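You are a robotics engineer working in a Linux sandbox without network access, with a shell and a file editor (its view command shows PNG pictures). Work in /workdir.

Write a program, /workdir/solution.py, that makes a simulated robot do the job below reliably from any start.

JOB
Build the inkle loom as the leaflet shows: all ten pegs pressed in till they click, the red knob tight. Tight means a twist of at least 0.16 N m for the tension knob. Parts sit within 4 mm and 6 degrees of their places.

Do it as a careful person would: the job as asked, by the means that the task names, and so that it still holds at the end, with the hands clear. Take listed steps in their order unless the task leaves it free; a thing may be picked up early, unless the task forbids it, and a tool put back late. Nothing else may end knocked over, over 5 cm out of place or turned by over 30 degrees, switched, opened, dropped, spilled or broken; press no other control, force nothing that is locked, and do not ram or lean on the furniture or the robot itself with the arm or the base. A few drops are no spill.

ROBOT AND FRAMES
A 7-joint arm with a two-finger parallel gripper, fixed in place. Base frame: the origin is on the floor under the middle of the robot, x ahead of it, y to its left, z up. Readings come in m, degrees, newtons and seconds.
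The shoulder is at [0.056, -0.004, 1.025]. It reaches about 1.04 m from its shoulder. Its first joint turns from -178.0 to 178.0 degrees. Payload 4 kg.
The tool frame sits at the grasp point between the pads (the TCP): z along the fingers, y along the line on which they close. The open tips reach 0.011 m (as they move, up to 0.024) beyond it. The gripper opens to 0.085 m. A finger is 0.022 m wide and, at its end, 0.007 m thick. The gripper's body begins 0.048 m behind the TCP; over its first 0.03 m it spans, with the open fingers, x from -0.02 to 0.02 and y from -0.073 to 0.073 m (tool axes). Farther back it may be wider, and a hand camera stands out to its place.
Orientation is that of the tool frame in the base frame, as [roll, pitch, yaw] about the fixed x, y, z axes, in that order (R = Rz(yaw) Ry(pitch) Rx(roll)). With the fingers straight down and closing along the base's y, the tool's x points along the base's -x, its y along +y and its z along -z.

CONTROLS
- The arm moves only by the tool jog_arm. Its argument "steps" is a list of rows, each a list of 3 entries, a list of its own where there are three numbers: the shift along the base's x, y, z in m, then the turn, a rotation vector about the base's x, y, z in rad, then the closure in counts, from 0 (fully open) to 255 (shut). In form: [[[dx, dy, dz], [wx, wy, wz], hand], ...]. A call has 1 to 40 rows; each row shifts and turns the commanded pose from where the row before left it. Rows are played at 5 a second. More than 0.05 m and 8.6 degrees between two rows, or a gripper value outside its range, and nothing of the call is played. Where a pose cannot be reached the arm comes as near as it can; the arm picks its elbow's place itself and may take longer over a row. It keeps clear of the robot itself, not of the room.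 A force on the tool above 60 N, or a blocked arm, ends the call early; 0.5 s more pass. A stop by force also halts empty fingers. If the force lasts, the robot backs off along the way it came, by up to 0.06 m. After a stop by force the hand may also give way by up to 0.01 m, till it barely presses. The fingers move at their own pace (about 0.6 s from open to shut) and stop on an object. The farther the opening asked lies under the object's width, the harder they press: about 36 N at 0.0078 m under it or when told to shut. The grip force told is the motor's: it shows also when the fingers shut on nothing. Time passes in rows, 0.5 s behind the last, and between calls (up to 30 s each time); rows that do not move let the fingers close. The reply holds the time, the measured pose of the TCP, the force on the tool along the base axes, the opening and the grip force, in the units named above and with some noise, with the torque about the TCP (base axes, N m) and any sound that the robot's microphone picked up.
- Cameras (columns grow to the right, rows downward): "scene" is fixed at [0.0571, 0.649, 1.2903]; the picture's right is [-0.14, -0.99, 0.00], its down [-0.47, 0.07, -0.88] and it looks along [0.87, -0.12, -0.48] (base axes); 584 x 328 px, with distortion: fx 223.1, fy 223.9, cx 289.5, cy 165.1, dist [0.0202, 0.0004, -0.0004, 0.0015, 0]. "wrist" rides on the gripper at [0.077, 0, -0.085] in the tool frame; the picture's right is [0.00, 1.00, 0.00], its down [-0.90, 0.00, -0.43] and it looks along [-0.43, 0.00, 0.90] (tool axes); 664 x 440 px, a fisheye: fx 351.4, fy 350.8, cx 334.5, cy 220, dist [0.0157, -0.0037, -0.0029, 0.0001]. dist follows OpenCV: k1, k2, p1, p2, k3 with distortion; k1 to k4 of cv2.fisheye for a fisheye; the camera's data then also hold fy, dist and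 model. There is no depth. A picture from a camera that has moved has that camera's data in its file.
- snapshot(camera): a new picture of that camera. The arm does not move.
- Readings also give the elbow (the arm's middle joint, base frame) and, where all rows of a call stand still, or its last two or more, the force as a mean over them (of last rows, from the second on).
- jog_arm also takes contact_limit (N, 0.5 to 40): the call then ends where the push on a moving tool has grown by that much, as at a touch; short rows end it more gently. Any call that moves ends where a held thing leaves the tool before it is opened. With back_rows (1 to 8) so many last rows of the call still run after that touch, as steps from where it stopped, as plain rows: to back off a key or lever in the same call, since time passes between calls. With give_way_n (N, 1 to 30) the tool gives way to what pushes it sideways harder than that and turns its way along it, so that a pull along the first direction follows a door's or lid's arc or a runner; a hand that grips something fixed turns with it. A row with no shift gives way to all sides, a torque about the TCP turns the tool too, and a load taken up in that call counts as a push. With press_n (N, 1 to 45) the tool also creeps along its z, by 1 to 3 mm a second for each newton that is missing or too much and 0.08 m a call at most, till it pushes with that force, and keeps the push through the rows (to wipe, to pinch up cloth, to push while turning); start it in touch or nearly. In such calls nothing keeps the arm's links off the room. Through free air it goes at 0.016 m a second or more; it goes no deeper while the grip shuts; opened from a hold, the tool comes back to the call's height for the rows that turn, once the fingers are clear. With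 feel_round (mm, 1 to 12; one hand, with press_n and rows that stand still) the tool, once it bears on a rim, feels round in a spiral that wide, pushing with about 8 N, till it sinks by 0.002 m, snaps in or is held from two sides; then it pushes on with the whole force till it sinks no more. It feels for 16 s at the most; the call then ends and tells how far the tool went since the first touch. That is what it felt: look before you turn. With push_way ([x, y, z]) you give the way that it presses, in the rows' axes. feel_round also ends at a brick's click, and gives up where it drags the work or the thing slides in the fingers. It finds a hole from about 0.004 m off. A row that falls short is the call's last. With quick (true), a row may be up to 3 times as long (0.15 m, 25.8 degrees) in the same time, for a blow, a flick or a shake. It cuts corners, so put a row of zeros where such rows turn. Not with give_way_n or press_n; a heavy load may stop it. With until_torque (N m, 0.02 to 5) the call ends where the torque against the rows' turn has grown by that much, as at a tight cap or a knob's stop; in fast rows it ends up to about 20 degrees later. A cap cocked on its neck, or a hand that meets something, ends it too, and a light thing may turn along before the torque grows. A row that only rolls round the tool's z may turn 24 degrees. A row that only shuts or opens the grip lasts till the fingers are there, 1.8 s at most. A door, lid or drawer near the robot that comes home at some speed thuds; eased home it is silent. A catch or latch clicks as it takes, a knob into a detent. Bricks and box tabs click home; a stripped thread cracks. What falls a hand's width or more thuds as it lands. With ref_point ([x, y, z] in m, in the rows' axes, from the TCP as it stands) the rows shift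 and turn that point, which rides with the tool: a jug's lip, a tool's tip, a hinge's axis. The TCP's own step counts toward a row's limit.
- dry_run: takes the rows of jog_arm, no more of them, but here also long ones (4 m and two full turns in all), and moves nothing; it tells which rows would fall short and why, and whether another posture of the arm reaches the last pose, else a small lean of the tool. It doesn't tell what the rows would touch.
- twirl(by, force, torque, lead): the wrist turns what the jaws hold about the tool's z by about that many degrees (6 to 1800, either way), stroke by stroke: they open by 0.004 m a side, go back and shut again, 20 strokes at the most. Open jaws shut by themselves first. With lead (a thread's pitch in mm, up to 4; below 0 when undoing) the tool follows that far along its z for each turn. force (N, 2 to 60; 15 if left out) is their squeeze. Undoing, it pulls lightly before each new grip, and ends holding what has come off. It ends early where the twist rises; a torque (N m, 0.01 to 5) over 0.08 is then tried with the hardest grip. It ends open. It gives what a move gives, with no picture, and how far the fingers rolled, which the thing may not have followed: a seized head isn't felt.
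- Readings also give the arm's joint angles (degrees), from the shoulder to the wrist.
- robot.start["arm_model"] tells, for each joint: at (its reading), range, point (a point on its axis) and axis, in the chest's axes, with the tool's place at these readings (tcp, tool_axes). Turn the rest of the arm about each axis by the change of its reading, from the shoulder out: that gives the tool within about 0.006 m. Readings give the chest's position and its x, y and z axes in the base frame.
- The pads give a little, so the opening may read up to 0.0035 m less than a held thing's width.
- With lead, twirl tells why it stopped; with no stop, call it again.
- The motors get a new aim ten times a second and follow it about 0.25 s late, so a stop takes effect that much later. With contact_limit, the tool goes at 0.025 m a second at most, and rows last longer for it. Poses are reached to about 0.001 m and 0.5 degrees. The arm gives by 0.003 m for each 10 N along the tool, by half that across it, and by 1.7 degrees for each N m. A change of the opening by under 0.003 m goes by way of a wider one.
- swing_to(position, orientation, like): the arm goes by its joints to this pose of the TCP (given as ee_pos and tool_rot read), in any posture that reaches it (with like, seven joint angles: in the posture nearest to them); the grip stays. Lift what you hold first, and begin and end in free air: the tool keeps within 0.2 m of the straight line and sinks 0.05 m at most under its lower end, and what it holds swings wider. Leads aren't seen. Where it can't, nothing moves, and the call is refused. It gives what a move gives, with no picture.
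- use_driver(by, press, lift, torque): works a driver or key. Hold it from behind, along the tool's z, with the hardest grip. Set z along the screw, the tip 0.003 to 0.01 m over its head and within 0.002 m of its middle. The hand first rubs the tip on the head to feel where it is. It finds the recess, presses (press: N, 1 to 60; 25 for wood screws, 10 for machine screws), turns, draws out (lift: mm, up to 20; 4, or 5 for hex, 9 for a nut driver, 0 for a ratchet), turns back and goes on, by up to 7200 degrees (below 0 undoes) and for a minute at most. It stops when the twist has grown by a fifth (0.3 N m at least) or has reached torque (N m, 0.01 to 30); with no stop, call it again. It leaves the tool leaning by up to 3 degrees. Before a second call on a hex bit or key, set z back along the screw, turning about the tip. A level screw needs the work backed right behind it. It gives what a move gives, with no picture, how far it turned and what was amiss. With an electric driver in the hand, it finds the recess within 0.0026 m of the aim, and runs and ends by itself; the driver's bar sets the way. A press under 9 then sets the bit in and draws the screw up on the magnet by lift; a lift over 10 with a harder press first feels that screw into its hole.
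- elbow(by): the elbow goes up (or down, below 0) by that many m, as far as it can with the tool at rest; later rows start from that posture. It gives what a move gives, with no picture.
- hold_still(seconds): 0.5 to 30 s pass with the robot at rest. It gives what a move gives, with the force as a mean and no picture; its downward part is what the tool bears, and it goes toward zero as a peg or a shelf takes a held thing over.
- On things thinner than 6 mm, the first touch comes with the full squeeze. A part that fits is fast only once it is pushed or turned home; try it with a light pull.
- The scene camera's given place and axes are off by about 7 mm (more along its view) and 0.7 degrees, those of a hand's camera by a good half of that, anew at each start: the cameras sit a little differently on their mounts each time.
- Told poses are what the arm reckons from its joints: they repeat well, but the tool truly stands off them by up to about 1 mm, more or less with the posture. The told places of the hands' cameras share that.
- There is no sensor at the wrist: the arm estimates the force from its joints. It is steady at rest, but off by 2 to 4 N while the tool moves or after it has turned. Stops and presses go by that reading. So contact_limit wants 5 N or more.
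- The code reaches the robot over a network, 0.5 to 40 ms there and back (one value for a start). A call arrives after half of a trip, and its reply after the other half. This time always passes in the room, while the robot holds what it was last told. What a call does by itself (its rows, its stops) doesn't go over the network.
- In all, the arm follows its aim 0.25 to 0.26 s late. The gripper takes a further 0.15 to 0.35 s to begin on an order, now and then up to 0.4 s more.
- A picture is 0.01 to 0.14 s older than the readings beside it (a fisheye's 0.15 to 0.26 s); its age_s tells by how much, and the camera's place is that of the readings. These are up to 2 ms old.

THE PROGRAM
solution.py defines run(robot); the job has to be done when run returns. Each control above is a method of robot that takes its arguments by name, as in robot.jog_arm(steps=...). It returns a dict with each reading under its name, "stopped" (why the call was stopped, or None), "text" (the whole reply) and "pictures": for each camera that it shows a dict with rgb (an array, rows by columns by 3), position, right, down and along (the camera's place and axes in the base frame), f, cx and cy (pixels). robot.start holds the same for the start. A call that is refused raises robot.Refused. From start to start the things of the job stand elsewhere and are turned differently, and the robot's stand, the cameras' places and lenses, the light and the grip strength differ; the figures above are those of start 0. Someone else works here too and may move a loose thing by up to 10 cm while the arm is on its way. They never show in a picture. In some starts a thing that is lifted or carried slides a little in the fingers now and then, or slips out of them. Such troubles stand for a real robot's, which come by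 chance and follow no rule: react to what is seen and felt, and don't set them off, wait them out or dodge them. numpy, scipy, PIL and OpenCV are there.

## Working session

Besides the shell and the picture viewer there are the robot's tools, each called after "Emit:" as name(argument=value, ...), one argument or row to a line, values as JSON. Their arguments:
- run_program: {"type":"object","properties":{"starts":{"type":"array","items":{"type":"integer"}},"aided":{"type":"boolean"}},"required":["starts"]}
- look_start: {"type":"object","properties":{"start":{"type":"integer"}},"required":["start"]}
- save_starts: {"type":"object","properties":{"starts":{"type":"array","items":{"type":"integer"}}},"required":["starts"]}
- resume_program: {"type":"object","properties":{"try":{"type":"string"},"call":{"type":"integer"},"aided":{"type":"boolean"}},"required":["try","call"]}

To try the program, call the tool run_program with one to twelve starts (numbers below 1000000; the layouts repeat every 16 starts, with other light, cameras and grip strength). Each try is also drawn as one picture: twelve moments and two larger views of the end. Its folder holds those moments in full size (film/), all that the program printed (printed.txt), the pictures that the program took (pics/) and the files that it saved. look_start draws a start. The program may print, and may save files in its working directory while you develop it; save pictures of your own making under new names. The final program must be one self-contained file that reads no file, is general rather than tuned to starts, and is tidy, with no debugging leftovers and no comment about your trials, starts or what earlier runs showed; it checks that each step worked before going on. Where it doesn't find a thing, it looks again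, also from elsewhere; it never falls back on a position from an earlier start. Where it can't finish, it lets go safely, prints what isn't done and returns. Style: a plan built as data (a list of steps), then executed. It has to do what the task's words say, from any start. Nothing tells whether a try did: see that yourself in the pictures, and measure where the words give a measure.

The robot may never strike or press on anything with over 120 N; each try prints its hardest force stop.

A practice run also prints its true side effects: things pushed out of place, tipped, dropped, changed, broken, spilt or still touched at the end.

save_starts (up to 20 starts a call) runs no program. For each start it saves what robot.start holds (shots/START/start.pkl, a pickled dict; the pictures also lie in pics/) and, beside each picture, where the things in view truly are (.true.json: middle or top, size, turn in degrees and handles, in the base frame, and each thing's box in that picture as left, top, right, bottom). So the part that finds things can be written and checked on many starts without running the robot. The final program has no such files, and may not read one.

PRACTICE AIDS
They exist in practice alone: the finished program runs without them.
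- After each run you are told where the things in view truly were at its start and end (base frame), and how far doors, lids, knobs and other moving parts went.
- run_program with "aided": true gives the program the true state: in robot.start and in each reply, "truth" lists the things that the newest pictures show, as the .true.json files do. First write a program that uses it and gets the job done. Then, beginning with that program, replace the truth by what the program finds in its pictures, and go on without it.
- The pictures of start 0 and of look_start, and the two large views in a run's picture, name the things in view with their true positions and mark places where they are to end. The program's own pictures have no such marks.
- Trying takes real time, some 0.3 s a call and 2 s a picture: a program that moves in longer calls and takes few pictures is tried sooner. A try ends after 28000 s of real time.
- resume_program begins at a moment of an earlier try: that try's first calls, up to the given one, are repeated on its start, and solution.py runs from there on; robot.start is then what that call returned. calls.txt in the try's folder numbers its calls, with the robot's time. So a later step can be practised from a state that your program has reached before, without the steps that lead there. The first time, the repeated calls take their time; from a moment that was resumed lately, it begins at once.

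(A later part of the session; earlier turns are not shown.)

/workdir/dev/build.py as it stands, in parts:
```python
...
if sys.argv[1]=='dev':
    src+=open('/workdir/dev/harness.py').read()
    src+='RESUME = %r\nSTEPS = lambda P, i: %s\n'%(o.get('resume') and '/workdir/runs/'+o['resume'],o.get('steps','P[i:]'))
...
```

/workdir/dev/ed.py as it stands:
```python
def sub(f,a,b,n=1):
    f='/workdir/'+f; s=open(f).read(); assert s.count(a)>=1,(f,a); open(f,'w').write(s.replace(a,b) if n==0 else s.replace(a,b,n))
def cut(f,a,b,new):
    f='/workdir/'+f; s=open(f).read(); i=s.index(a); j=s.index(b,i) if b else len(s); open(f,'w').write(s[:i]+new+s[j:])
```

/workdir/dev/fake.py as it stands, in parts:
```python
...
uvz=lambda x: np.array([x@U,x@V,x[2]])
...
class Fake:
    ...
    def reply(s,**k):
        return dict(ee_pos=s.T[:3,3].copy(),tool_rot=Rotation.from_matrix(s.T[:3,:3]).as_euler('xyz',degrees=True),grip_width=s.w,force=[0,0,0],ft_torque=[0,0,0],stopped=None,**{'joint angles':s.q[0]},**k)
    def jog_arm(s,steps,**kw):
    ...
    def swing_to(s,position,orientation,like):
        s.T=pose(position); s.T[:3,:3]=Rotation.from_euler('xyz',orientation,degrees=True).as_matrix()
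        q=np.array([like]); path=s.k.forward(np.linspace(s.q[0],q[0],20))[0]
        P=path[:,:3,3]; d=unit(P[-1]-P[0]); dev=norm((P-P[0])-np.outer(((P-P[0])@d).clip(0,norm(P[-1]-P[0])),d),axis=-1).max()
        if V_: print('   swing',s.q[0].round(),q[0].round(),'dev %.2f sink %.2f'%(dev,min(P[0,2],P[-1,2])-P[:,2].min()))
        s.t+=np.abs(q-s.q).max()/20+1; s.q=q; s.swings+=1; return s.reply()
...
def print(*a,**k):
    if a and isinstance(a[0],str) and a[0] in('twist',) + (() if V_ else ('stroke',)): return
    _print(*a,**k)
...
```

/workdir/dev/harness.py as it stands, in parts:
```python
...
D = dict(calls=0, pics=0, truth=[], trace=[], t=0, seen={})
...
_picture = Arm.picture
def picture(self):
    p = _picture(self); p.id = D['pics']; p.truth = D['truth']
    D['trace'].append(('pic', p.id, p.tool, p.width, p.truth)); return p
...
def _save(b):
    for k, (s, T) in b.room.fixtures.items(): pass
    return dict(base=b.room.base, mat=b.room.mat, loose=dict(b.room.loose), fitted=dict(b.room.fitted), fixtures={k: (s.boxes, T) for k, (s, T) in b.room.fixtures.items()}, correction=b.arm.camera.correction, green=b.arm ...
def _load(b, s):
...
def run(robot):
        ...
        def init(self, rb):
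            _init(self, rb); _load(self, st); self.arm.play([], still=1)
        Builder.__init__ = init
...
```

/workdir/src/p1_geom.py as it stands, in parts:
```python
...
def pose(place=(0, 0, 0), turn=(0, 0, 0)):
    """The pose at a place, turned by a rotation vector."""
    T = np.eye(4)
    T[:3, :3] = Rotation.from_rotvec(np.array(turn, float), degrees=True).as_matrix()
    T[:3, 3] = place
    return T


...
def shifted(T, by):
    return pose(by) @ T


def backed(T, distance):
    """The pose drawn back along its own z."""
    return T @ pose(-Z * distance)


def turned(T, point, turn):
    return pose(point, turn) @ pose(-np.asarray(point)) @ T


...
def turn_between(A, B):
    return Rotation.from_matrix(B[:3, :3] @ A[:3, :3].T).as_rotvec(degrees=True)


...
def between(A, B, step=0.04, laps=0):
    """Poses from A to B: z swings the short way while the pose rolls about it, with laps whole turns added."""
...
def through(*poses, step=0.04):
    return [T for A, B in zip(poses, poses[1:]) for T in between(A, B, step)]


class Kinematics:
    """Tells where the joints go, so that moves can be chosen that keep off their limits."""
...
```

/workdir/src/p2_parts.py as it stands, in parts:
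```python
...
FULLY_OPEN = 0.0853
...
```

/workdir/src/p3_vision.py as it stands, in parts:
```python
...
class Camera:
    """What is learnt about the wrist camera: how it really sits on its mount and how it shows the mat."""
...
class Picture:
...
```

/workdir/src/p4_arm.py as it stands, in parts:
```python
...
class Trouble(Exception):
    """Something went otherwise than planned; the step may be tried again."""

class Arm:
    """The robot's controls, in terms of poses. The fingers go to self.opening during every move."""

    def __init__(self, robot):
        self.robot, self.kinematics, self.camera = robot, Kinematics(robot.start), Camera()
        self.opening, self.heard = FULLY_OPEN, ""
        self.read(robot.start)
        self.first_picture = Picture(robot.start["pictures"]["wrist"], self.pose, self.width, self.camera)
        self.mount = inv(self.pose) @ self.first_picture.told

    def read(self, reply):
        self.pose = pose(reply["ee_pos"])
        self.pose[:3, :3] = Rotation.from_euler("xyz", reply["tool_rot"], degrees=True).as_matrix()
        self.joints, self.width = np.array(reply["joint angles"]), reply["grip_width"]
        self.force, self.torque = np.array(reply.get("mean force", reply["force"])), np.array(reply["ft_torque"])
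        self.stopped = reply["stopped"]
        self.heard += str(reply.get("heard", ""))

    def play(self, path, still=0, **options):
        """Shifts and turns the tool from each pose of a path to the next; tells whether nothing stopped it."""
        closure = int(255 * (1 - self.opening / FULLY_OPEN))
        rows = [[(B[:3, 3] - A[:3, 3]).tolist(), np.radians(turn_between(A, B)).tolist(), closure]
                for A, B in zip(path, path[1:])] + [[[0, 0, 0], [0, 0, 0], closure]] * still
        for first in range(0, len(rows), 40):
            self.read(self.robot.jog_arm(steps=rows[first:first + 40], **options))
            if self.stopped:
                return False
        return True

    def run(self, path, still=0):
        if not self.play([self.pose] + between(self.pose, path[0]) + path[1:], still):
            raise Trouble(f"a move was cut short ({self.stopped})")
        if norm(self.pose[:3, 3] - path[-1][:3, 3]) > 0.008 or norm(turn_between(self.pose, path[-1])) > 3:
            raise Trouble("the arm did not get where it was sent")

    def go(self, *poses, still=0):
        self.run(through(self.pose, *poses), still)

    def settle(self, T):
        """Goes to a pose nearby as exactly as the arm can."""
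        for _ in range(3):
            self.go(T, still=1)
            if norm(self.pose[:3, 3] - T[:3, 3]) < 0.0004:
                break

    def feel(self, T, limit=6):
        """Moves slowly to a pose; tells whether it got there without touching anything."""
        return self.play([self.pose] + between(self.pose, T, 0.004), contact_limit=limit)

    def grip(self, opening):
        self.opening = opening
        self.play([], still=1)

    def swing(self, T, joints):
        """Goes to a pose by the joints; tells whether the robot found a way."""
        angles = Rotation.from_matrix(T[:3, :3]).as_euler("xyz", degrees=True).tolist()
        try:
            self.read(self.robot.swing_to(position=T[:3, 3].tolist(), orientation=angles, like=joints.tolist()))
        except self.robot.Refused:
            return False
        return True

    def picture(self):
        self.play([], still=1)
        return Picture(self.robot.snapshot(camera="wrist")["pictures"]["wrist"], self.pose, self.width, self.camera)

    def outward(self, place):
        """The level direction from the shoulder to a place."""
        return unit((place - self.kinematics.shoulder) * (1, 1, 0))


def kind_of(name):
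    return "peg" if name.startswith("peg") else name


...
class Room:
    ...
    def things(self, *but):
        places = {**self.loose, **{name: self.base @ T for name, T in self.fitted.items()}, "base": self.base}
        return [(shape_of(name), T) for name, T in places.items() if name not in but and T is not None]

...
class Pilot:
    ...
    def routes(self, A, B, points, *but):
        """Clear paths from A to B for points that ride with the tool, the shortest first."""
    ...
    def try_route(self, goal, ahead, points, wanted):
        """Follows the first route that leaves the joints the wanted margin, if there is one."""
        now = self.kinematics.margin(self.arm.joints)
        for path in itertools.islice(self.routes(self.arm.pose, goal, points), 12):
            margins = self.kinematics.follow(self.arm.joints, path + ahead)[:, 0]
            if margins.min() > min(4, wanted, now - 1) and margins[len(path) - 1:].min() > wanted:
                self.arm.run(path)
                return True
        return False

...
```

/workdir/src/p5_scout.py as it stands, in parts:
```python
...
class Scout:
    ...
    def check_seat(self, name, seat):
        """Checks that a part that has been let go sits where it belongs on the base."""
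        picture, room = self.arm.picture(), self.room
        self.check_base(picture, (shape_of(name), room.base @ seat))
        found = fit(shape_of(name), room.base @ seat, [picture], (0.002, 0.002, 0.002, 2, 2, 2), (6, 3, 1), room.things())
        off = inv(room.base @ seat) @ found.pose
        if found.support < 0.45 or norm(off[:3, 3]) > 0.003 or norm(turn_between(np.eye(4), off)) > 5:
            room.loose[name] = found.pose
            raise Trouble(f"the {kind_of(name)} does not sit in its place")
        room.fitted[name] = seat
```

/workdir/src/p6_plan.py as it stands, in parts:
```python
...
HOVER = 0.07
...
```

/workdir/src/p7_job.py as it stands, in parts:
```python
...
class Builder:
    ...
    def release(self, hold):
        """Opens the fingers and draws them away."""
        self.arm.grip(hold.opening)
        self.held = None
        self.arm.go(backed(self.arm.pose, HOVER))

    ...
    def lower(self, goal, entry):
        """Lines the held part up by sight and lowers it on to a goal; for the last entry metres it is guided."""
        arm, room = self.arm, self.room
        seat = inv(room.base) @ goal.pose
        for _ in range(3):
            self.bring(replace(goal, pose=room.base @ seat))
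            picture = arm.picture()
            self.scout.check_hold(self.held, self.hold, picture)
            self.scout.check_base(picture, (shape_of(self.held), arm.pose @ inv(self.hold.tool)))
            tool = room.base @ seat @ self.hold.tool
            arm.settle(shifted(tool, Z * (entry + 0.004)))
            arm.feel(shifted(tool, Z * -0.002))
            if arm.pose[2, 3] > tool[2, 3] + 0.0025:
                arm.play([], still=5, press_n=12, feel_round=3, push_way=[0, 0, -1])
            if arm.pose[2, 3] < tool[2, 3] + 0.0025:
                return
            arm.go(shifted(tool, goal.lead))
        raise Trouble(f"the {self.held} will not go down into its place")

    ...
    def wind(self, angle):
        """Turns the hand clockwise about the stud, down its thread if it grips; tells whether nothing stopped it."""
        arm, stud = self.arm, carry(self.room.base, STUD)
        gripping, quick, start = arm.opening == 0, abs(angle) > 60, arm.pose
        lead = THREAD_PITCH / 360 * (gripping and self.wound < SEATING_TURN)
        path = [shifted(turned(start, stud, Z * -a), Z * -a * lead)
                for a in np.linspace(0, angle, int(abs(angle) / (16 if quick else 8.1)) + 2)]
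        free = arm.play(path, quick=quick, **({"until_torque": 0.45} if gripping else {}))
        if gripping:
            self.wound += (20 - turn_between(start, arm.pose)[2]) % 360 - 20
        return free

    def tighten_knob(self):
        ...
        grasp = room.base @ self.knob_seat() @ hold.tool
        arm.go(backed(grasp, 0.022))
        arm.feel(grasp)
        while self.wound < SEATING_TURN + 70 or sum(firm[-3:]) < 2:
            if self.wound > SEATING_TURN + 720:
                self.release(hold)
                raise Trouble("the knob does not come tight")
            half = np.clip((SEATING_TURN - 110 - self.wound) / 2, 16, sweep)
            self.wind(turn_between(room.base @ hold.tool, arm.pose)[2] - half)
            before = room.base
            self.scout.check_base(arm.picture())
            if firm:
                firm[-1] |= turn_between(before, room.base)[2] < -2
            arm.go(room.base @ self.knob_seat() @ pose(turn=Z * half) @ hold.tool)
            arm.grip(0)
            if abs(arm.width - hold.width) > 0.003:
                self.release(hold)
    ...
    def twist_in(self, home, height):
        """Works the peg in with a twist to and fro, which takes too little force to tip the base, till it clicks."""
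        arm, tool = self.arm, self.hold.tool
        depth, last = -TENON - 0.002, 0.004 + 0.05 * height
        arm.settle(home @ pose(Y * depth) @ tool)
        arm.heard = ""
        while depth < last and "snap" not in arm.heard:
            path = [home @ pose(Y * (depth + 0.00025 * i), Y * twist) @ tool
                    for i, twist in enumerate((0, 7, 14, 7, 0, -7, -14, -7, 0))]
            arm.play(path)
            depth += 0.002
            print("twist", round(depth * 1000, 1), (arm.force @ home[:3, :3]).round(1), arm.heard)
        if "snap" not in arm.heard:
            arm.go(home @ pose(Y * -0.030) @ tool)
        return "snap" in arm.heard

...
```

Emit:
run_program(
  starts=[13],
)

```text
start 13: the program ran to its end; ended at 109 s after 132 calls; force stops 0; side effects: none; picture: runs/021_start13/film.png
truly, at the start (base frame, m): short post middle [0.754, -0.009, 0.758], turned -45.0 degrees; tall post middle [0.899, -0.069, 0.758], turned -45.0 degrees; medium post middle [0.82, -0.046, 0.758], turned -45.0 degrees; tension block middle [0.418, 0.193, 0.762], turned 27.0 degrees; brass washer middle [0.569, 0.131, 0.76], turned -45.0 degrees; warp peg middle [0.294, 0.421, 0.763], turned -45.0 degrees; warp peg middle [0.323, 0.392, 0.763], turned -45.0 degrees; warp peg middle [0.353, 0.362, 0.763], turned -45.0 degrees; warp peg middle [0.383, 0.332, 0.763], turned -45.0 degrees; warp peg middle [0.412, 0.302, 0.763], turned -45.0 degrees; warp peg middle [0.386, 0.513, 0.763], turned -45.0 degrees; warp peg middle [0.415, 0.483, 0.763], turned -45.0 degrees; warp peg middle [0.445, 0.454, 0.763], turned -45.0 degrees; warp peg middle [0.475, 0.424, 0.763], turned -45.0 degrees; warp peg middle [0.504, 0.394, 0.763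], turned -45.0 degrees; tension knob middle [0.714, 0.055, 0.759], turned 28.0 degrees
truly, at the end (base frame, m): short post middle [0.754, -0.009, 0.758], turned -45.0 degrees; tall post middle [0.899, -0.069, 0.758], turned -45.0 degrees; medium post middle [0.82, -0.046, 0.758], turned -45.0 degrees; tension block middle [0.418, 0.193, 0.762], turned 27.0 degrees; brass washer middle [0.569, 0.131, 0.76], turned -45.0 degrees; warp peg middle [0.294, 0.421, 0.763], turned -45.0 degrees; warp peg middle [0.323, 0.392, 0.763], turned -45.0 degrees; warp peg middle [0.353, 0.362, 0.763], turned -45.0 degrees; warp peg middle [0.383, 0.332, 0.763], turned -45.0 degrees; warp peg middle [0.412, 0.302, 0.763], turned -45.0 degrees; warp peg middle [0.386, 0.513, 0.763], turned -45.0 degrees; warp peg middle [0.415, 0.483, 0.763], turned -45.0 degrees; warp peg middle [0.445, 0.454, 0.763], turned -45.0 degrees; warp peg middle [0.475, 0.424, 0.763], turned -45.0 degrees; warp peg middle [0.504, 0.394, 0.763], turned -45.0 degrees; tension knob middle [0.714, 0.055, 0.759], turned 28.0 degrees
The loom is built.
END t 109.4 calls 132 pics 0 cpu 1
```

```bash
cd /workdir && grep "^X\|^knob\|^peg" runs/021_start13/log.txt
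```

```text
knob [ 15.6  64.  -15.   29.3  13.6  87.6  22.2]
X [  0.   0. -16.] 1 {} [-0.1  0.1  0.4] [-0.4  0.3  0.2] [-0.4  0.4  0.3] [-0.4  0.4  0.3]
X [0. 0. 4.] 1 {} [-0.4  0.4  1.2] [-0.3  0.1  0.3] [-0.3  0.1  0.3] [-0.2  0.1  0.4]
X [ 0.  0. -1.] 1 {} [-0.3  0.3  0.2] [-0.2  0.4  0.2] [-0.2  0.4  0.3] [-0.2  0.4  0.3]
X [0. 0. 1.] 1 {} [-0.1  0.1  0.6] [-0.1  0.1  0.6] [-0.1  0.1  0.5] [-0.1  0.1  0.5]
X [ 0.  0. 12.] 1 {} [-0.2  0.1 -0.4] [-0.1  0.3  0.6] [-0.2  0.2  0.6] [-0.2  0.2  0.5]
X [  0.   0. -16.] 4 {} [-0.3 -0.1  0.3] [-0.1  0.2  0.9] [-0.1  0.2  0.9] [-0.1  0.2  0.8]
X [ 0.  0. 16.] 4 {} [0.5 0.4 0.6] [0.4 0.2 0.4] [0.4 0.2 0.5] [0.4 0.3 0.5]
X [  0.   0. -16.] 4 {'contact_limit': 10} [-0.1 -0.1  0. ] [-0.1  0.1  0.5] [-0.1  0.1  0.5] [-0.1  0.1  0.4]
X [-0. 16.  0.] 1 {} [-0.5  0.3 -0.3] [0.2 0.2 0.1] [0.2 0.2 0.1] [0.1 0.1 0.1]
X [ 0. -2. -0.] 1 {} [ 0.4  0.1 -0.1] [0.4 0.2 0. ] [ 0.3  0.1 -0.2] [ 0.3  0.1 -0.1]
X [-0.  1.  0.] 1 {} [-0.6  0.4 -0.4] [-0.5  0.3 -0.4] [-0.5  0.3 -0.3] [-0.5  0.3 -0.3]
X [ -0. -15.  -0.] 1 {} [-0.6  0.2  0.6] [-0.4  0.3  0.5] [-0.4  0.3  0.3] [-0.4  0.3  0.4]
X [16. -0.  0.] 1 {} [-0.9  0.6 -0.5] [-0.5  0.4 -0.1] [-0.4  0.4  0. ] [-0.5  0.4 -0.1]
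X [-1.  0. -0.] 1 {} [-0.5  0.5 -0.3] [-0.4  0.6  0. ] [-0.4  0.6 -0.2] [-0.4  0.6 -0.2]
X [ 0.  0. 40.] 1 {} [ 0.1  0.1 -0.8] [-0.   0.   0.4] [-0.   0.   0.2] [-0.   0.   0.3]
X [  0.   0. -40.] 1 {} [-0.   0.6  3.4] [-0.   0.1  0.4] [-0.1  0.1  0.3] [-0.1  0.1  0.3]
peg [  33.    36.    19.4   83.4  -23.3   50.6 -140.4]
X [  0.   0. -16.] 1 {} [-0.2 -0.5  0.7] [-0.5 -0.5  0.6] [-0.5 -0.5  0.6] [-0.5 -0.5  0.5]
X [0. 0. 4.] 1 {} [-0.6 -0.4 -0.3] [-0.6 -0.4 -0.6] [-0.5 -0.5 -0.6] [-0.6 -0.4 -0.5]
X [ 0.  0. -1.] 1 {} [-0.6 -0.4  0.5] [-0.6 -0.4  0.5] [-0.6 -0.4  0.5] [-0.5 -0.5  0.5]
X [0. 0. 1.] 1 {} [-0.5 -0.5 -0.5] [-0.6 -0.4 -0.5] [-0.6 -0.4 -0.5] [-0.6 -0.4 -0.5]
X [ 0.  0. 12.] 1 {} [-0.1  0.1  0.7] [-0.1  0.1  0.3] [-0.1  0.1  0.3] [-0.1  0.2  0.4]
X [  0.   0. -16.] 4 {} [ 0.4 -0.1  0.1] [ 0.3 -0.1  0.5] [ 0.3 -0.1  0.5] [ 0.3 -0.1  0.4]
X [ 0.  0. 16.] 4 {} [-0.3 -0.3  0.5] [-0.2 -0.5  0.3] [-0.2 -0.5  0.1] [-0.2 -0.5  0.2]
X [  0.   0. -16.] 4 {'contact_limit': 10} [-0.2 -0.2  0.1] [-0.3 -0.3  0.5] [-0.3 -0.3  0.5] [-0.3 -0.3  0.4]
X [-0. 16.  0.] 1 {} [-0.2 -0.4 -0.4] [-0.2 -0.7 -0.3] [-0.2 -0.5 -0.2] [-0.1 -0.6 -0.3]
X [ 0. -2. -0.] 1 {} [-0.5  0.2 -0.5] [-0.5  0.4 -0.3] [-0.5  0.4 -0.4] [-0.5  0.4 -0.4]
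X [-0.  1.  0.] 1 {} [-0.2  0.5 -0.1] [-0.2 -0.1 -0.1] [-0.3 -0.   0. ] [-0.3 -0.  -0.1]
X [ -0. -15.  -0.] 1 {} [-0.6  0.4  0.8] [-0.5  0.5  0.4] [-0.5  0.5  0.3] [-0.5  0.5  0.4]
X [16. -0.  0.] 1 {} [-0.2 -0.4  0.1] [-0.  -0.6  0.5] [-0.1 -0.5  0.5] [-0.1 -0.5  0.4]
X [-1.  0. -0.] 1 {} [-0.4 -0.1  0.4] [-0.2 -0.1  0.6] [-0.2 -0.1  0.5] [-0.2 -0.1  0.5]
X [ 0.  0. 40.] 1 {} [-0.4  0.1 -0.2] [-0.3 -0.4  0.3] [-0.3 -0.4  0.1] [-0.3 -0.4  0.2]
X [  0.   0. -40.] 1 {} [-0.2  0.   0. ] [-0.3  0.   0.1] [-0.4  0.1  0.2] [-0.3  0.   0.2]
```

```bash
cd /workdir && python3 - <<'E'
exec(open('/workdir/dev/ed.py').read())
cut('src/p4_arm.py','class Arm:','    def outward(','''class Arm:
    """The robot's controls, in terms of poses: aim is the one commanded and pose the one measured.

    The fingers go to self.opening during every move.
    """

    def __init__(self, robot):
        self.robot, self.kinematics, self.camera = robot, Kinematics(robot.start), Camera()
        self.opening, self.heard = FULLY_OPEN, ""
        self.read(robot.start)
        self.aim = self.pose
        self.first_picture = Picture(robot.start["pictures"]["wrist"], self.pose, self.width, self.camera)
        self.mount = inv(self.pose) @ self.first_picture.told

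    def read(self, reply):
        self.pose = pose(reply["ee_pos"])
        self.pose[:3, :3] = Rotation.from_euler("xyz", reply["tool_rot"], degrees=True).as_matrix()
        self.joints, self.width = np.array(reply["joint angles"]), reply["grip_width"]
        self.force, self.torque = np.array(reply.get("mean force", reply["force"])), np.array(reply["ft_torque"])
        self.stopped = reply["stopped"]
        self.heard += str(reply.get("heard", ""))

    def play(self, path=(), still=0, **options):
        """Takes the tool through poses, a row for each, and rests for still rows; tells whether nothing stopped it."""
        closure, path = int(255 * (1 - self.opening / FULLY_OPEN)), [self.aim, *path]
        path += path[-1:] * still
        rows = [[(B[:3, 3] - A[:3, 3]).tolist(), np.radians(turn_between(A, B)).round(7).tolist(), closure]
                for A, B in zip(path, path[1:])]
        for first in range(0, len(rows), 40):
            self.read(self.robot.jog_arm(steps=rows[first:first + 40], **options))
            self.aim = self.pose if self.stopped or "press_n" in options else path[min(first + 40, len(rows))]
            if self.stopped:
                return False
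        return True

    def run(self, path):
        if not self.play(between(self.aim, path[0]) + path[1:]):
            raise Trouble(f"a move was cut short ({self.stopped})")
        if norm(self.pose[:3, 3] - path[-1][:3, 3]) > 0.012 or norm(turn_between(self.pose, path[-1])) > 4:
            raise Trouble("the arm did not get where it was sent")

    def go(self, *poses):
        self.run(through(self.aim, *poses))

    def feel(self, T, limit=6):
        """Moves slowly to a pose; tells whether it got there without touching anything."""
        return self.play(between(self.aim, T, 0.004), contact_limit=limit)

    def grip(self, opening):
        self.opening = opening
        self.play(still=1)

    def swing(self, T, joints):
        """Goes to a pose by the joints; tells whether the robot found a way."""
        angles = Rotation.from_matrix(T[:3, :3]).as_euler("xyz", degrees=True).tolist()
        try:
            self.read(self.robot.swing_to(position=T[:3, 3].tolist(), orientation=angles, like=joints.tolist()))
        except self.robot.Refused:
            return False
        self.aim = self.pose if self.stopped else T
        return True

    def picture(self):
        """Lets the arm come to rest, which also shows by how much the aim is off, and takes a picture."""
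        self.play(still=1)
        off = pose(self.pose[:3, 3] - self.aim[:3, 3], turn_between(self.aim, self.pose))
        self.aim = turned(shifted(self.aim, off[:3, 3] / 3), self.aim[:3, 3], turn_between(np.eye(4), off) / 3)
        return Picture(self.robot.snapshot(camera="wrist")["pictures"]["wrist"], self.pose, self.width, self.camera)

''')
sub('src/p4_arm.py','''        off = pose(self.pose[:3, 3] - self.aim[:3, 3], turn_between(self.aim, self.pose))
        self.aim = turned(shifted(self.aim, off[:3, 3] / 3), self.aim[:3, 3], turn_between(np.eye(4), off) / 3)
''','''        place = self.aim[:3, 3]
        self.aim = shifted(turned(self.aim, place, turn_between(self.aim, self.pose) / 3), (self.pose[:3, 3] - place) / 3)
''')
sub('src/p4_arm.py','self.routes(self.arm.pose, goal, points)','self.routes(self.arm.aim, goal, points)')
sub('src/p5_scout.py','''(6, 3, 1), room.things())''','''(6, 3, 1), room.things(name))''')
sub('src/p5_scout.py','''            room.loose[name] = found.pose
            raise Trouble(f"the {kind_of(name)} does not sit in its place")''','''            if name not in room.fitted:
                room.loose[name] = found.pose
            raise Trouble(f"the {kind_of(name)} does not sit in its place")''')
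sub('src/p7_job.py','arm.settle(shifted(tool, Z * (entry + 0.004)))','arm.go(shifted(tool, Z * (entry + 0.006)))')
sub('src/p7_job.py','arm.play([], still=5,','arm.play(still=5,')
sub('src/p7_job.py','self.arm.go(backed(self.arm.pose, HOVER))','self.arm.go(backed(self.arm.aim, HOVER))')
sub('src/p7_job.py','abs(angle) > 60, arm.pose','abs(angle) > 60, arm.aim')
sub('src/p7_job.py','int(abs(angle) / (16 if quick else 8.1)) + 2)]','int(abs(angle) / (16.1 if quick else 8.1)) + 2)[1:]]')
sub('src/p7_job.py','turn_between(room.base @ hold.tool, arm.pose)[2] - half','turn_between(room.base @ hold.tool, arm.aim)[2] - half')
sub('src/p7_job.py','arm.settle(home @ pose(Y * depth) @ tool)','arm.go(home @ pose(Y * depth) @ tool)')
sub('src/p7_job.py','''                    for i, twist in enumerate((0, 7, 14, 7, 0, -7, -14, -7, 0))]''','''                    for i, twist in enumerate((7, 14, 7, 0, -7, -14, -7, 0), 1)]''')
sub('dev/harness.py',"self.arm.play([], still=1)","self.arm.aim = st.get('aim', self.arm.aim); self.arm.play([], still=1); self.arm.aim = st.get('aim', self.arm.pose)")
sub('dev/harness.py',"held=b.held,","held=b.held, aim=b.arm.aim,")
sub('dev/harness.py',"self.arm.aim = st.get('aim', self.arm.aim); self.arm.play([], still=1); self.arm.aim = st.get('aim', self.arm.pose)","self.arm.aim = st.get('aim', self.arm.aim); self.arm.play(still=1); self.arm.aim = st.get('aim', self.arm.pose)")
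sub('dev/harness.py',"p = _picture(self); p.id","before = self.aim; p = _picture(self); print('    pic', D['pics'], 'off', uvz(self.pose[:3, 3] - before[:3, 3]) * 1000, '%.2f' % norm(turn_between(before, self.pose))); p.id")
E
python3 dev/fake.py 13 && python3 dev/build.py dev
```

```text
13 sim 830 [38, 22, 20, 23, 147, 51, 50, 50, 39, 39, 41, 41, 41, 41, 49, 42, 51, 44] pics 117 swings 3 lays 3 drags 0 margin 7 cpu 14
1529 lines
```

Emit:
run_program(
  starts=[13,16,26],
  aided=true,
)

```text
start 13: the program ran to its end; ended at 749 s after 576 calls; force stops 0; side effects: loom peg is still touched; picture: runs/022_start13/film.png
truly, at the start (base frame, m): short post middle [0.754, -0.009, 0.758], turned -45.0 degrees; tall post middle [0.899, -0.069, 0.758], turned -45.0 degrees; medium post middle [0.82, -0.046, 0.758], turned -45.0 degrees; tension block middle [0.418, 0.193, 0.762], turned 27.0 degrees; brass washer middle [0.569, 0.131, 0.76], turned -45.0 degrees; warp peg middle [0.294, 0.421, 0.763], turned -45.0 degrees; warp peg middle [0.323, 0.392, 0.763], turned -45.0 degrees; warp peg middle [0.353, 0.362, 0.763], turned -45.0 degrees; warp peg middle [0.383, 0.332, 0.763], turned -45.0 degrees; warp peg middle [0.412, 0.302, 0.763], turned -45.0 degrees; warp peg middle [0.386, 0.513, 0.763], turned -45.0 degrees; warp peg middle [0.415, 0.483, 0.763], turned -45.0 degrees; warp peg middle [0.445, 0.454, 0.763], turned -45.0 degrees; warp peg middle [0.475, 0.424, 0.763], turned -45.0 degrees; warp peg middle [0.504, 0.394, 0.763], turned -45.0 degrees; tension knob middle [0.714, 0.055, 0.759], turned 28.0 degrees
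truly, at the end (base frame, m): short post middle [0.608, 0.374, 0.816], turned -51.0 degrees; tall post middle [0.662, 0.308, 0.876], turned -51.0 degrees; medium post middle [0.779, 0.165, 0.836], turned -51.0 degrees; tension block middle [0.699, 0.214, 0.796], turned -51.0 degrees; brass washer middle [0.722, 0.234, 0.808], turned -70.0 degrees; warp peg middle [0.294, 0.421, 0.763], turned -45.0 degrees; warp peg middle [0.324, 0.392, 0.763], turned -45.0 degrees; warp peg middle [0.353, 0.362, 0.763], turned -45.0 degrees; warp peg middle [0.383, 0.332, 0.763], turned -45.0 degrees; warp peg middle [0.413, 0.302, 0.763], turned -45.0 degrees; warp peg middle [0.386, 0.513, 0.763], turned -45.0 degrees; warp peg middle [0.415, 0.484, 0.763], turned -45.0 degrees; warp peg middle [0.445, 0.454, 0.763], turned -45.0 degrees; warp peg middle [0.475, 0.424, 0.763], turned -45.0 degrees; warp peg middle [0.539, 0.306, 0.882], turned 132.0 degrees; tension knob middle [0.722, 0.235, 0.817], turned -114.0 degrees
TROUBLE c465 p89 the short post does not stand as it did
TROUBLE c489 p94 the short post does not stand as it did
TROUBLE c516 p100 the short post does not stand as it did
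TROUBLE c576 p109 the base is not where it was
Not done: press peg 1 into the short post; press peg 2 into the short post; press peg 1 into the tall post; press peg 2 into the tall post; press peg 3 into the tall post
END t 749.2 calls 576 pics 109 cpu 47

start 16: the program ran to its end; ended at 541 s after 437 calls; force stops 0; side effects: none; picture: runs/022_start16/film.png
truly, at the start (base frame, m): short post middle [0.765, -0.069, 0.758], turned -32.0 degrees; tall post middle [0.964, -0.174, 0.756], turned -98.0 degrees; medium post middle [0.855, -0.081, 0.758], turned -45.0 degrees; tension block middle [0.47, 0.158, 0.762], turned 76.0 degrees; brass washer middle [0.605, 0.096, 0.76], turned -45.0 degrees; warp peg middle [0.329, 0.386, 0.763], turned -45.0 degrees; warp peg middle [0.359, 0.356, 0.763], turned -45.0 degrees; warp peg middle [0.388, 0.326, 0.763], turned -45.0 degrees; warp peg middle [0.418, 0.297, 0.763], turned -45.0 degrees; warp peg middle [0.448, 0.267, 0.763], turned -45.0 degrees; warp peg middle [0.421, 0.478, 0.763], turned -45.0 degrees; warp peg middle [0.451, 0.448, 0.763], turned -45.0 degrees; warp peg middle [0.48, 0.418, 0.763], turned -45.0 degrees; warp peg middle [0.51, 0.389, 0.763], turned -45.0 degrees; warp peg middle [0.54, 0.359, 0.763], turned -45.0 degrees; tension knob middle [0.657, -0.062, 0.753], turned -57.0 degrees
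truly, at the end (base frame, m): short post middle [0.765, -0.07, 0.758], turned -32.0 degrees; tall post middle [0.965, -0.175, 0.756], turned -98.0 degrees; medium post middle [0.855, -0.081, 0.758], turned -45.0 degrees; tension block middle [0.733, 0.172, 0.796], turned -45.0 degrees; warp peg middle [0.33, 0.386, 0.763], turned -45.0 degrees; warp peg middle [0.359, 0.356, 0.763], turned -45.0 degrees; warp peg middle [0.389, 0.326, 0.763], turned -45.0 degrees; warp peg middle [0.419, 0.297, 0.763], turned -45.0 degrees; warp peg middle [0.448, 0.267, 0.763], turned -45.0 degrees; warp peg middle [0.421, 0.478, 0.763], turned -45.0 degrees; warp peg middle [0.451, 0.448, 0.763], turned -45.0 degrees; warp peg middle [0.481, 0.418, 0.763], turned -45.0 degrees; warp peg middle [0.511, 0.389, 0.763], turned -45.0 degrees; warp peg middle [0.54, 0.359, 0.763], turned -45.0 degrees; tension knob middle [0.752, 0.194, 0.817], turned -170.0 degrees; loom base middle [0.706, 0.211, 0.784], turned -45.0 degrees
TROUBLE c416 p71 the knob does not come tight
TROUBLE c423 p72 the knob does not come tight
TROUBLE c430 p73 the knob does not come tight
TROUBLE c437 p74 the knob does not come tight
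Not done: turn the knob tight; stand the short post in its mortise; stand the medium post in its mortise; stand the tall post in its mortise; press peg 1 into the short p
END t 540.5 calls 437 pics 74 cpu 30

start 26: the program ran to its end; ended at 818 s after 539 calls; force stops 0; side effects: loom peg is still touched; picture: runs/022_start26/film.png
truly, at the start (base frame, m): short post middle [0.87, 0.121, 0.758], turned 105.0 degrees; tall post middle [1.007, -0.031, 0.755], turned -163.0 degrees; medium post middle [0.635, 0.171, 0.758], turned -41.0 degrees; tension block middle [0.527, 0.315, 0.762], turned -45.0 degrees; brass washer middle [0.605, 0.237, 0.76], turned -45.0 degrees; warp peg middle [0.329, 0.527, 0.763], turned -45.0 degrees; warp peg middle [0.359, 0.497, 0.763], turned -45.0 degrees; warp peg middle [0.389, 0.468, 0.763], turned -45.0 degrees; warp peg middle [0.418, 0.438, 0.763], turned -45.0 degrees; warp peg middle [0.448, 0.408, 0.763], turned -45.0 degrees; warp peg middle [0.421, 0.619, 0.763], turned -45.0 degrees; warp peg middle [0.451, 0.589, 0.763], turned -45.0 degrees; warp peg middle [0.48, 0.56, 0.763], turned -45.0 degrees; warp peg middle [0.51, 0.53, 0.763], turned -45.0 degrees; warp peg middle [0.54, 0.5, 0.763], turned -45.0 degrees; tension knob middle [0.412, 0.324, 0.753], turned 112.0 degrees
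truly, at the end (base frame, m): short post middle [0.627, 0.457, 0.816], turned -47.0 degrees; tall post middle [0.684, 0.394, 0.876], turned -47.0 degrees; medium post middle [0.809, 0.257, 0.836], turned -48.0 degrees; tension block middle [0.726, 0.303, 0.796], turned -48.0 degrees; brass washer middle [0.749, 0.324, 0.808], turned -36.0 degrees; warp peg middle [0.33, 0.527, 0.763], turned -45.0 degrees; warp peg middle [0.359, 0.497, 0.763], turned -45.0 degrees; warp peg middle [0.389, 0.468, 0.763], turned -45.0 degrees; warp peg middle [0.419, 0.438, 0.763], turned -45.0 degrees; warp peg middle [0.513, 0.352, 0.758], turned -47.0 degrees; warp peg middle [0.422, 0.619, 0.763], turned -45.0 degrees; warp peg middle [0.451, 0.589, 0.763], turned -45.0 degrees; warp peg middle [0.481, 0.56, 0.763], turned -45.0 degrees; warp peg middle [0.511, 0.53, 0.763], turned -45.0 degrees; warp peg middle [0.578, 0.412, 0.814], turned -46.0 degrees; tension knob middle [0.748, 0.324, 0.817], turned 10.0 degrees
TROUBLE c90 p23 a move was cut short (stopped in row 8: the held thing left the tool; the commanded pose is now the measured one)
TROUBLE c310 p57 a move was cut short (stopped in row 11: the held thing left the tool; the commanded pose is now the measured one)
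TROUBLE c469 p90 the peg has shifted in the fingers
TROUBLE c491 p95 the short post does not stand as it did
TROUBLE c512 p99 the peg has shifted in the fingers
TROUBLE c539 p105 the short post does not stand as it did
Not done: press peg 1 into the short post; press peg 2 into the short post; press peg 1 into the tall post; press peg 2 into the tall post; press peg 3 into the tall post
END t 817.6 calls 539 pics 105 cpu 57
```

```bash
cd /workdir; ls runs | tail -8; for s in 13 16 26; do echo == $s; grep "^STEP\|^stroke\|^TROUBLE" runs/022_start$s/log.txt | cut -c1-150; done
```

```text
019_start13
020_start13
020_start16
020_start26
021_start13
022_start13
022_start16
022_start26
== 13
STEP 0 find the base and the parts call 0 t 0 cpu 0
STEP 1 set the tension block over the stud call 30 t 40.3 cpu 18
STEP 2 put the washer on the stud call 52 t 75.5 cpu 19
STEP 3 start the knob on the stud call 74 t 99.3 cpu 21
STEP 4 turn the knob tight call 99 t 128.1 cpu 23
stroke 160 175 True 0.37 0.42
stroke 160 265 True 0.4 0.38
stroke 160 406 True 0.45 0.43
stroke 160 529 True 0.38 0.49
stroke 160 651 True 0.39 0.41
stroke 160 752 True 0.36 0.4
stroke 160 941 True 0.4 0.39
stroke 160 1016 True 0.32 0.36
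stroke 160 1082 True 0.43 0.49
stroke 160 1196 True 0.49 0.44
stroke 160 1264 True 0.36 0.36
stroke 160 1584 False -0.04 -0.08
stroke 160 1713 True 0.4 0.39
stroke 160 2033 False -0.03 0.01
stroke 64 2160 False 0.11 0.13
stroke 16 2192 False -0.07 -0.08
stroke 16 2224 False 0.12 0.09
stroke 16 2256 False 0.19 0.04
stroke 16 2287 False 0.33 -0.14
stroke 16 2292 True -0.53 -0.04
stroke 16 2296 True -0.37 0.09
stroke 16 2299 True -0.52 0.01
stroke 16 2304 True -0.63 -0.07
stroke 16 2308 True -0.35 0.06
stroke 16 2310 True -0.48 -0.04
stroke 16 2313 True -0.38 0.01
stroke 16 2320 True -0.43 0.08
stroke 16 2328 True -0.45 0.11
stroke 16 2336 True -0.45 0.02
stroke 16 2345 True -0.38 0.08
STEP 5 stand the short post in its mortise call 318 t 392.8 cpu 26
STEP 6 stand the medium post in its mortise call 361 t 448.3 cpu 29
STEP 7 stand the tall post in its mortise call 404 t 511.4 cpu 33
STEP 8 press peg 1 into the short post call 446 t 566.5 cpu 38
TROUBLE c465 p89 the short post does not stand as it did
TROUBLE c489 p94 the short post does not stand as it did
TROUBLE c516 p100 the short post does not stand as it did
TROUBLE c576 p109 the base is not where it was
== 16
STEP 0 find the base and the parts call 0 t 0 cpu 0
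STEP 1 set the tension block over the stud call 30 t 41.6 cpu 18
STEP 2 put the washer on the stud call 54 t 92.1 cpu 19
STEP 3 start the knob on the stud call 77 t 121.4 cpu 21
STEP 4 turn the knob tight call 122 t 174.3 cpu 26
stroke 80 248 False -0.07 0.09
stroke 80 408 False -0.07 -0.16
stroke 80 567 False -0.11 -0.18
stroke 80 728 False -0.13 -0.09
stroke 80 888 False -0.29 -0.3
stroke 80 1048 False -0.08 -0.04
stroke 80 1208 False -0.01 0.05
stroke 80 1368 False -0.01 0.03
stroke 80 1528 False -0.13 -0.06
stroke 80 1688 False 0.03 0.06
stroke 80 1848 False -0.14 -0.08
stroke 80 2008 False 0.04 0.15
stroke 76 2160 False 0.0 0.01
stroke 16 2192 False -0.14 -0.19
stroke 16 2223 False -0.12 -0.15
stroke 16 2255 False -0.04 -0.05
stroke 16 2287 False 0.28 0.03
stroke 16 2319 False 0.34 0.19
stroke 16 2325 True 0.15 0.3
stroke 16 2356 False 0.14 0.0
stroke 16 2388 False 0.18 -0.01
stroke 16 2420 False -0.13 -0.14
stroke 16 2452 False 0.04 -0.08
stroke 16 2484 False 0.23 0.14
stroke 16 2516 False -0.08 -0.14
stroke 16 2526 True 0.06 0.14
stroke 16 2557 False 0.14 0.03
stroke 16 2589 False -0.09 -0.11
stroke 16 2621 False -0.12 -0.07
stroke 16 2652 False -0.02 0.06
stroke 16 2684 False -0.02 -0.08
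stroke 16 2716 False -0.11 -0.29
stroke 16 2748 False 0.02 0.0
stroke 16 2780 False 0.01 -0.03
stroke 16 2812 False -0.02 0.17
stroke 16 2844 False -0.04 -0.19
stroke 16 2876 False -0.16 0.0
stroke 16 2907 False 0.06 -0.01
stroke 16 2939 False -0.11 0.02
stroke 16 2971 False 0.16 0.0
stroke 16 3003 False 0.07 0.16
TROUBLE c416 p71 the knob does not come tight
TROUBLE c423 p72 the knob does not come tight
TROUBLE c430 p73 the knob does not come tight
TROUBLE c437 p74 the knob does not come tight
== 26
STEP 0 find the base and the parts call 0 t 0 cpu 0
STEP 1 set the tension block over the stud call 30 t 40.0 cpu 18
STEP 2 put the washer on the stud call 53 t 82.2 cpu 19
STEP 3 start the knob on the stud call 76 t 111.9 cpu 21
TROUBLE c90 p23 a move was cut short (stopped in row 8: the held thing left the tool; the commanded pose is now the measured one)
STEP 4 turn the knob tight call 117 t 168.0 cpu 26
stroke 64 216 False -0.22 -0.06
stroke 64 345 False -0.11 -0.07
stroke 64 473 False 0.06 -0.07
stroke 64 601 False -0.04 -0.1
stroke 64 729 False 0.07 0.12
stroke 64 857 False -0.02 0.01
stroke 64 985 False 0.15 0.1
stroke 64 1113 False -0.1 -0.13
stroke 64 1241 False -0.24 -0.08
stroke 64 1369 False 0.13 0.0
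stroke 64 1497 False -0.18 -0.22
stroke 64 1625 False 0.15 0.14
stroke 64 1753 False 0.1 0.07
stroke 64 1881 False 0.06 0.04
stroke 64 2009 False 0.04 0.07
stroke 64 2137 False 0.03 0.06
stroke 16 2169 False 0.07 -0.01
stroke 16 2201 False 0.27 0.09
stroke 16 2233 False 0.04 0.05
stroke 16 2265 False 0.24 -0.26
stroke 16 2282 True 0.11 0.09
stroke 16 2299 True 0.1 0.08
stroke 16 2331 False 0.2 0.08
stroke 16 2350 True 0.11 0.01
STEP 5 stand the short post in its mortise call 294 t 412.2 cpu 28
TROUBLE c310 p57 a move was cut short (stopped in row 11: the held thing left the tool; the commanded pose is now the measured one)
STEP 6 stand the medium post in its mortise call 335 t 487.5 cpu 31
STEP 7 stand the tall post in its mortise call 378 t 553.4 cpu 35
STEP 8 press peg 1 into the short post call 453 t 687.8 cpu 50
TROUBLE c469 p90 the peg has shifted in the fingers
TROUBLE c491 p95 the short post does not stand as it did
TROUBLE c512 p99 the peg has shifted in the fingers
TROUBLE c539 p105 the short post does not stand as it did
```

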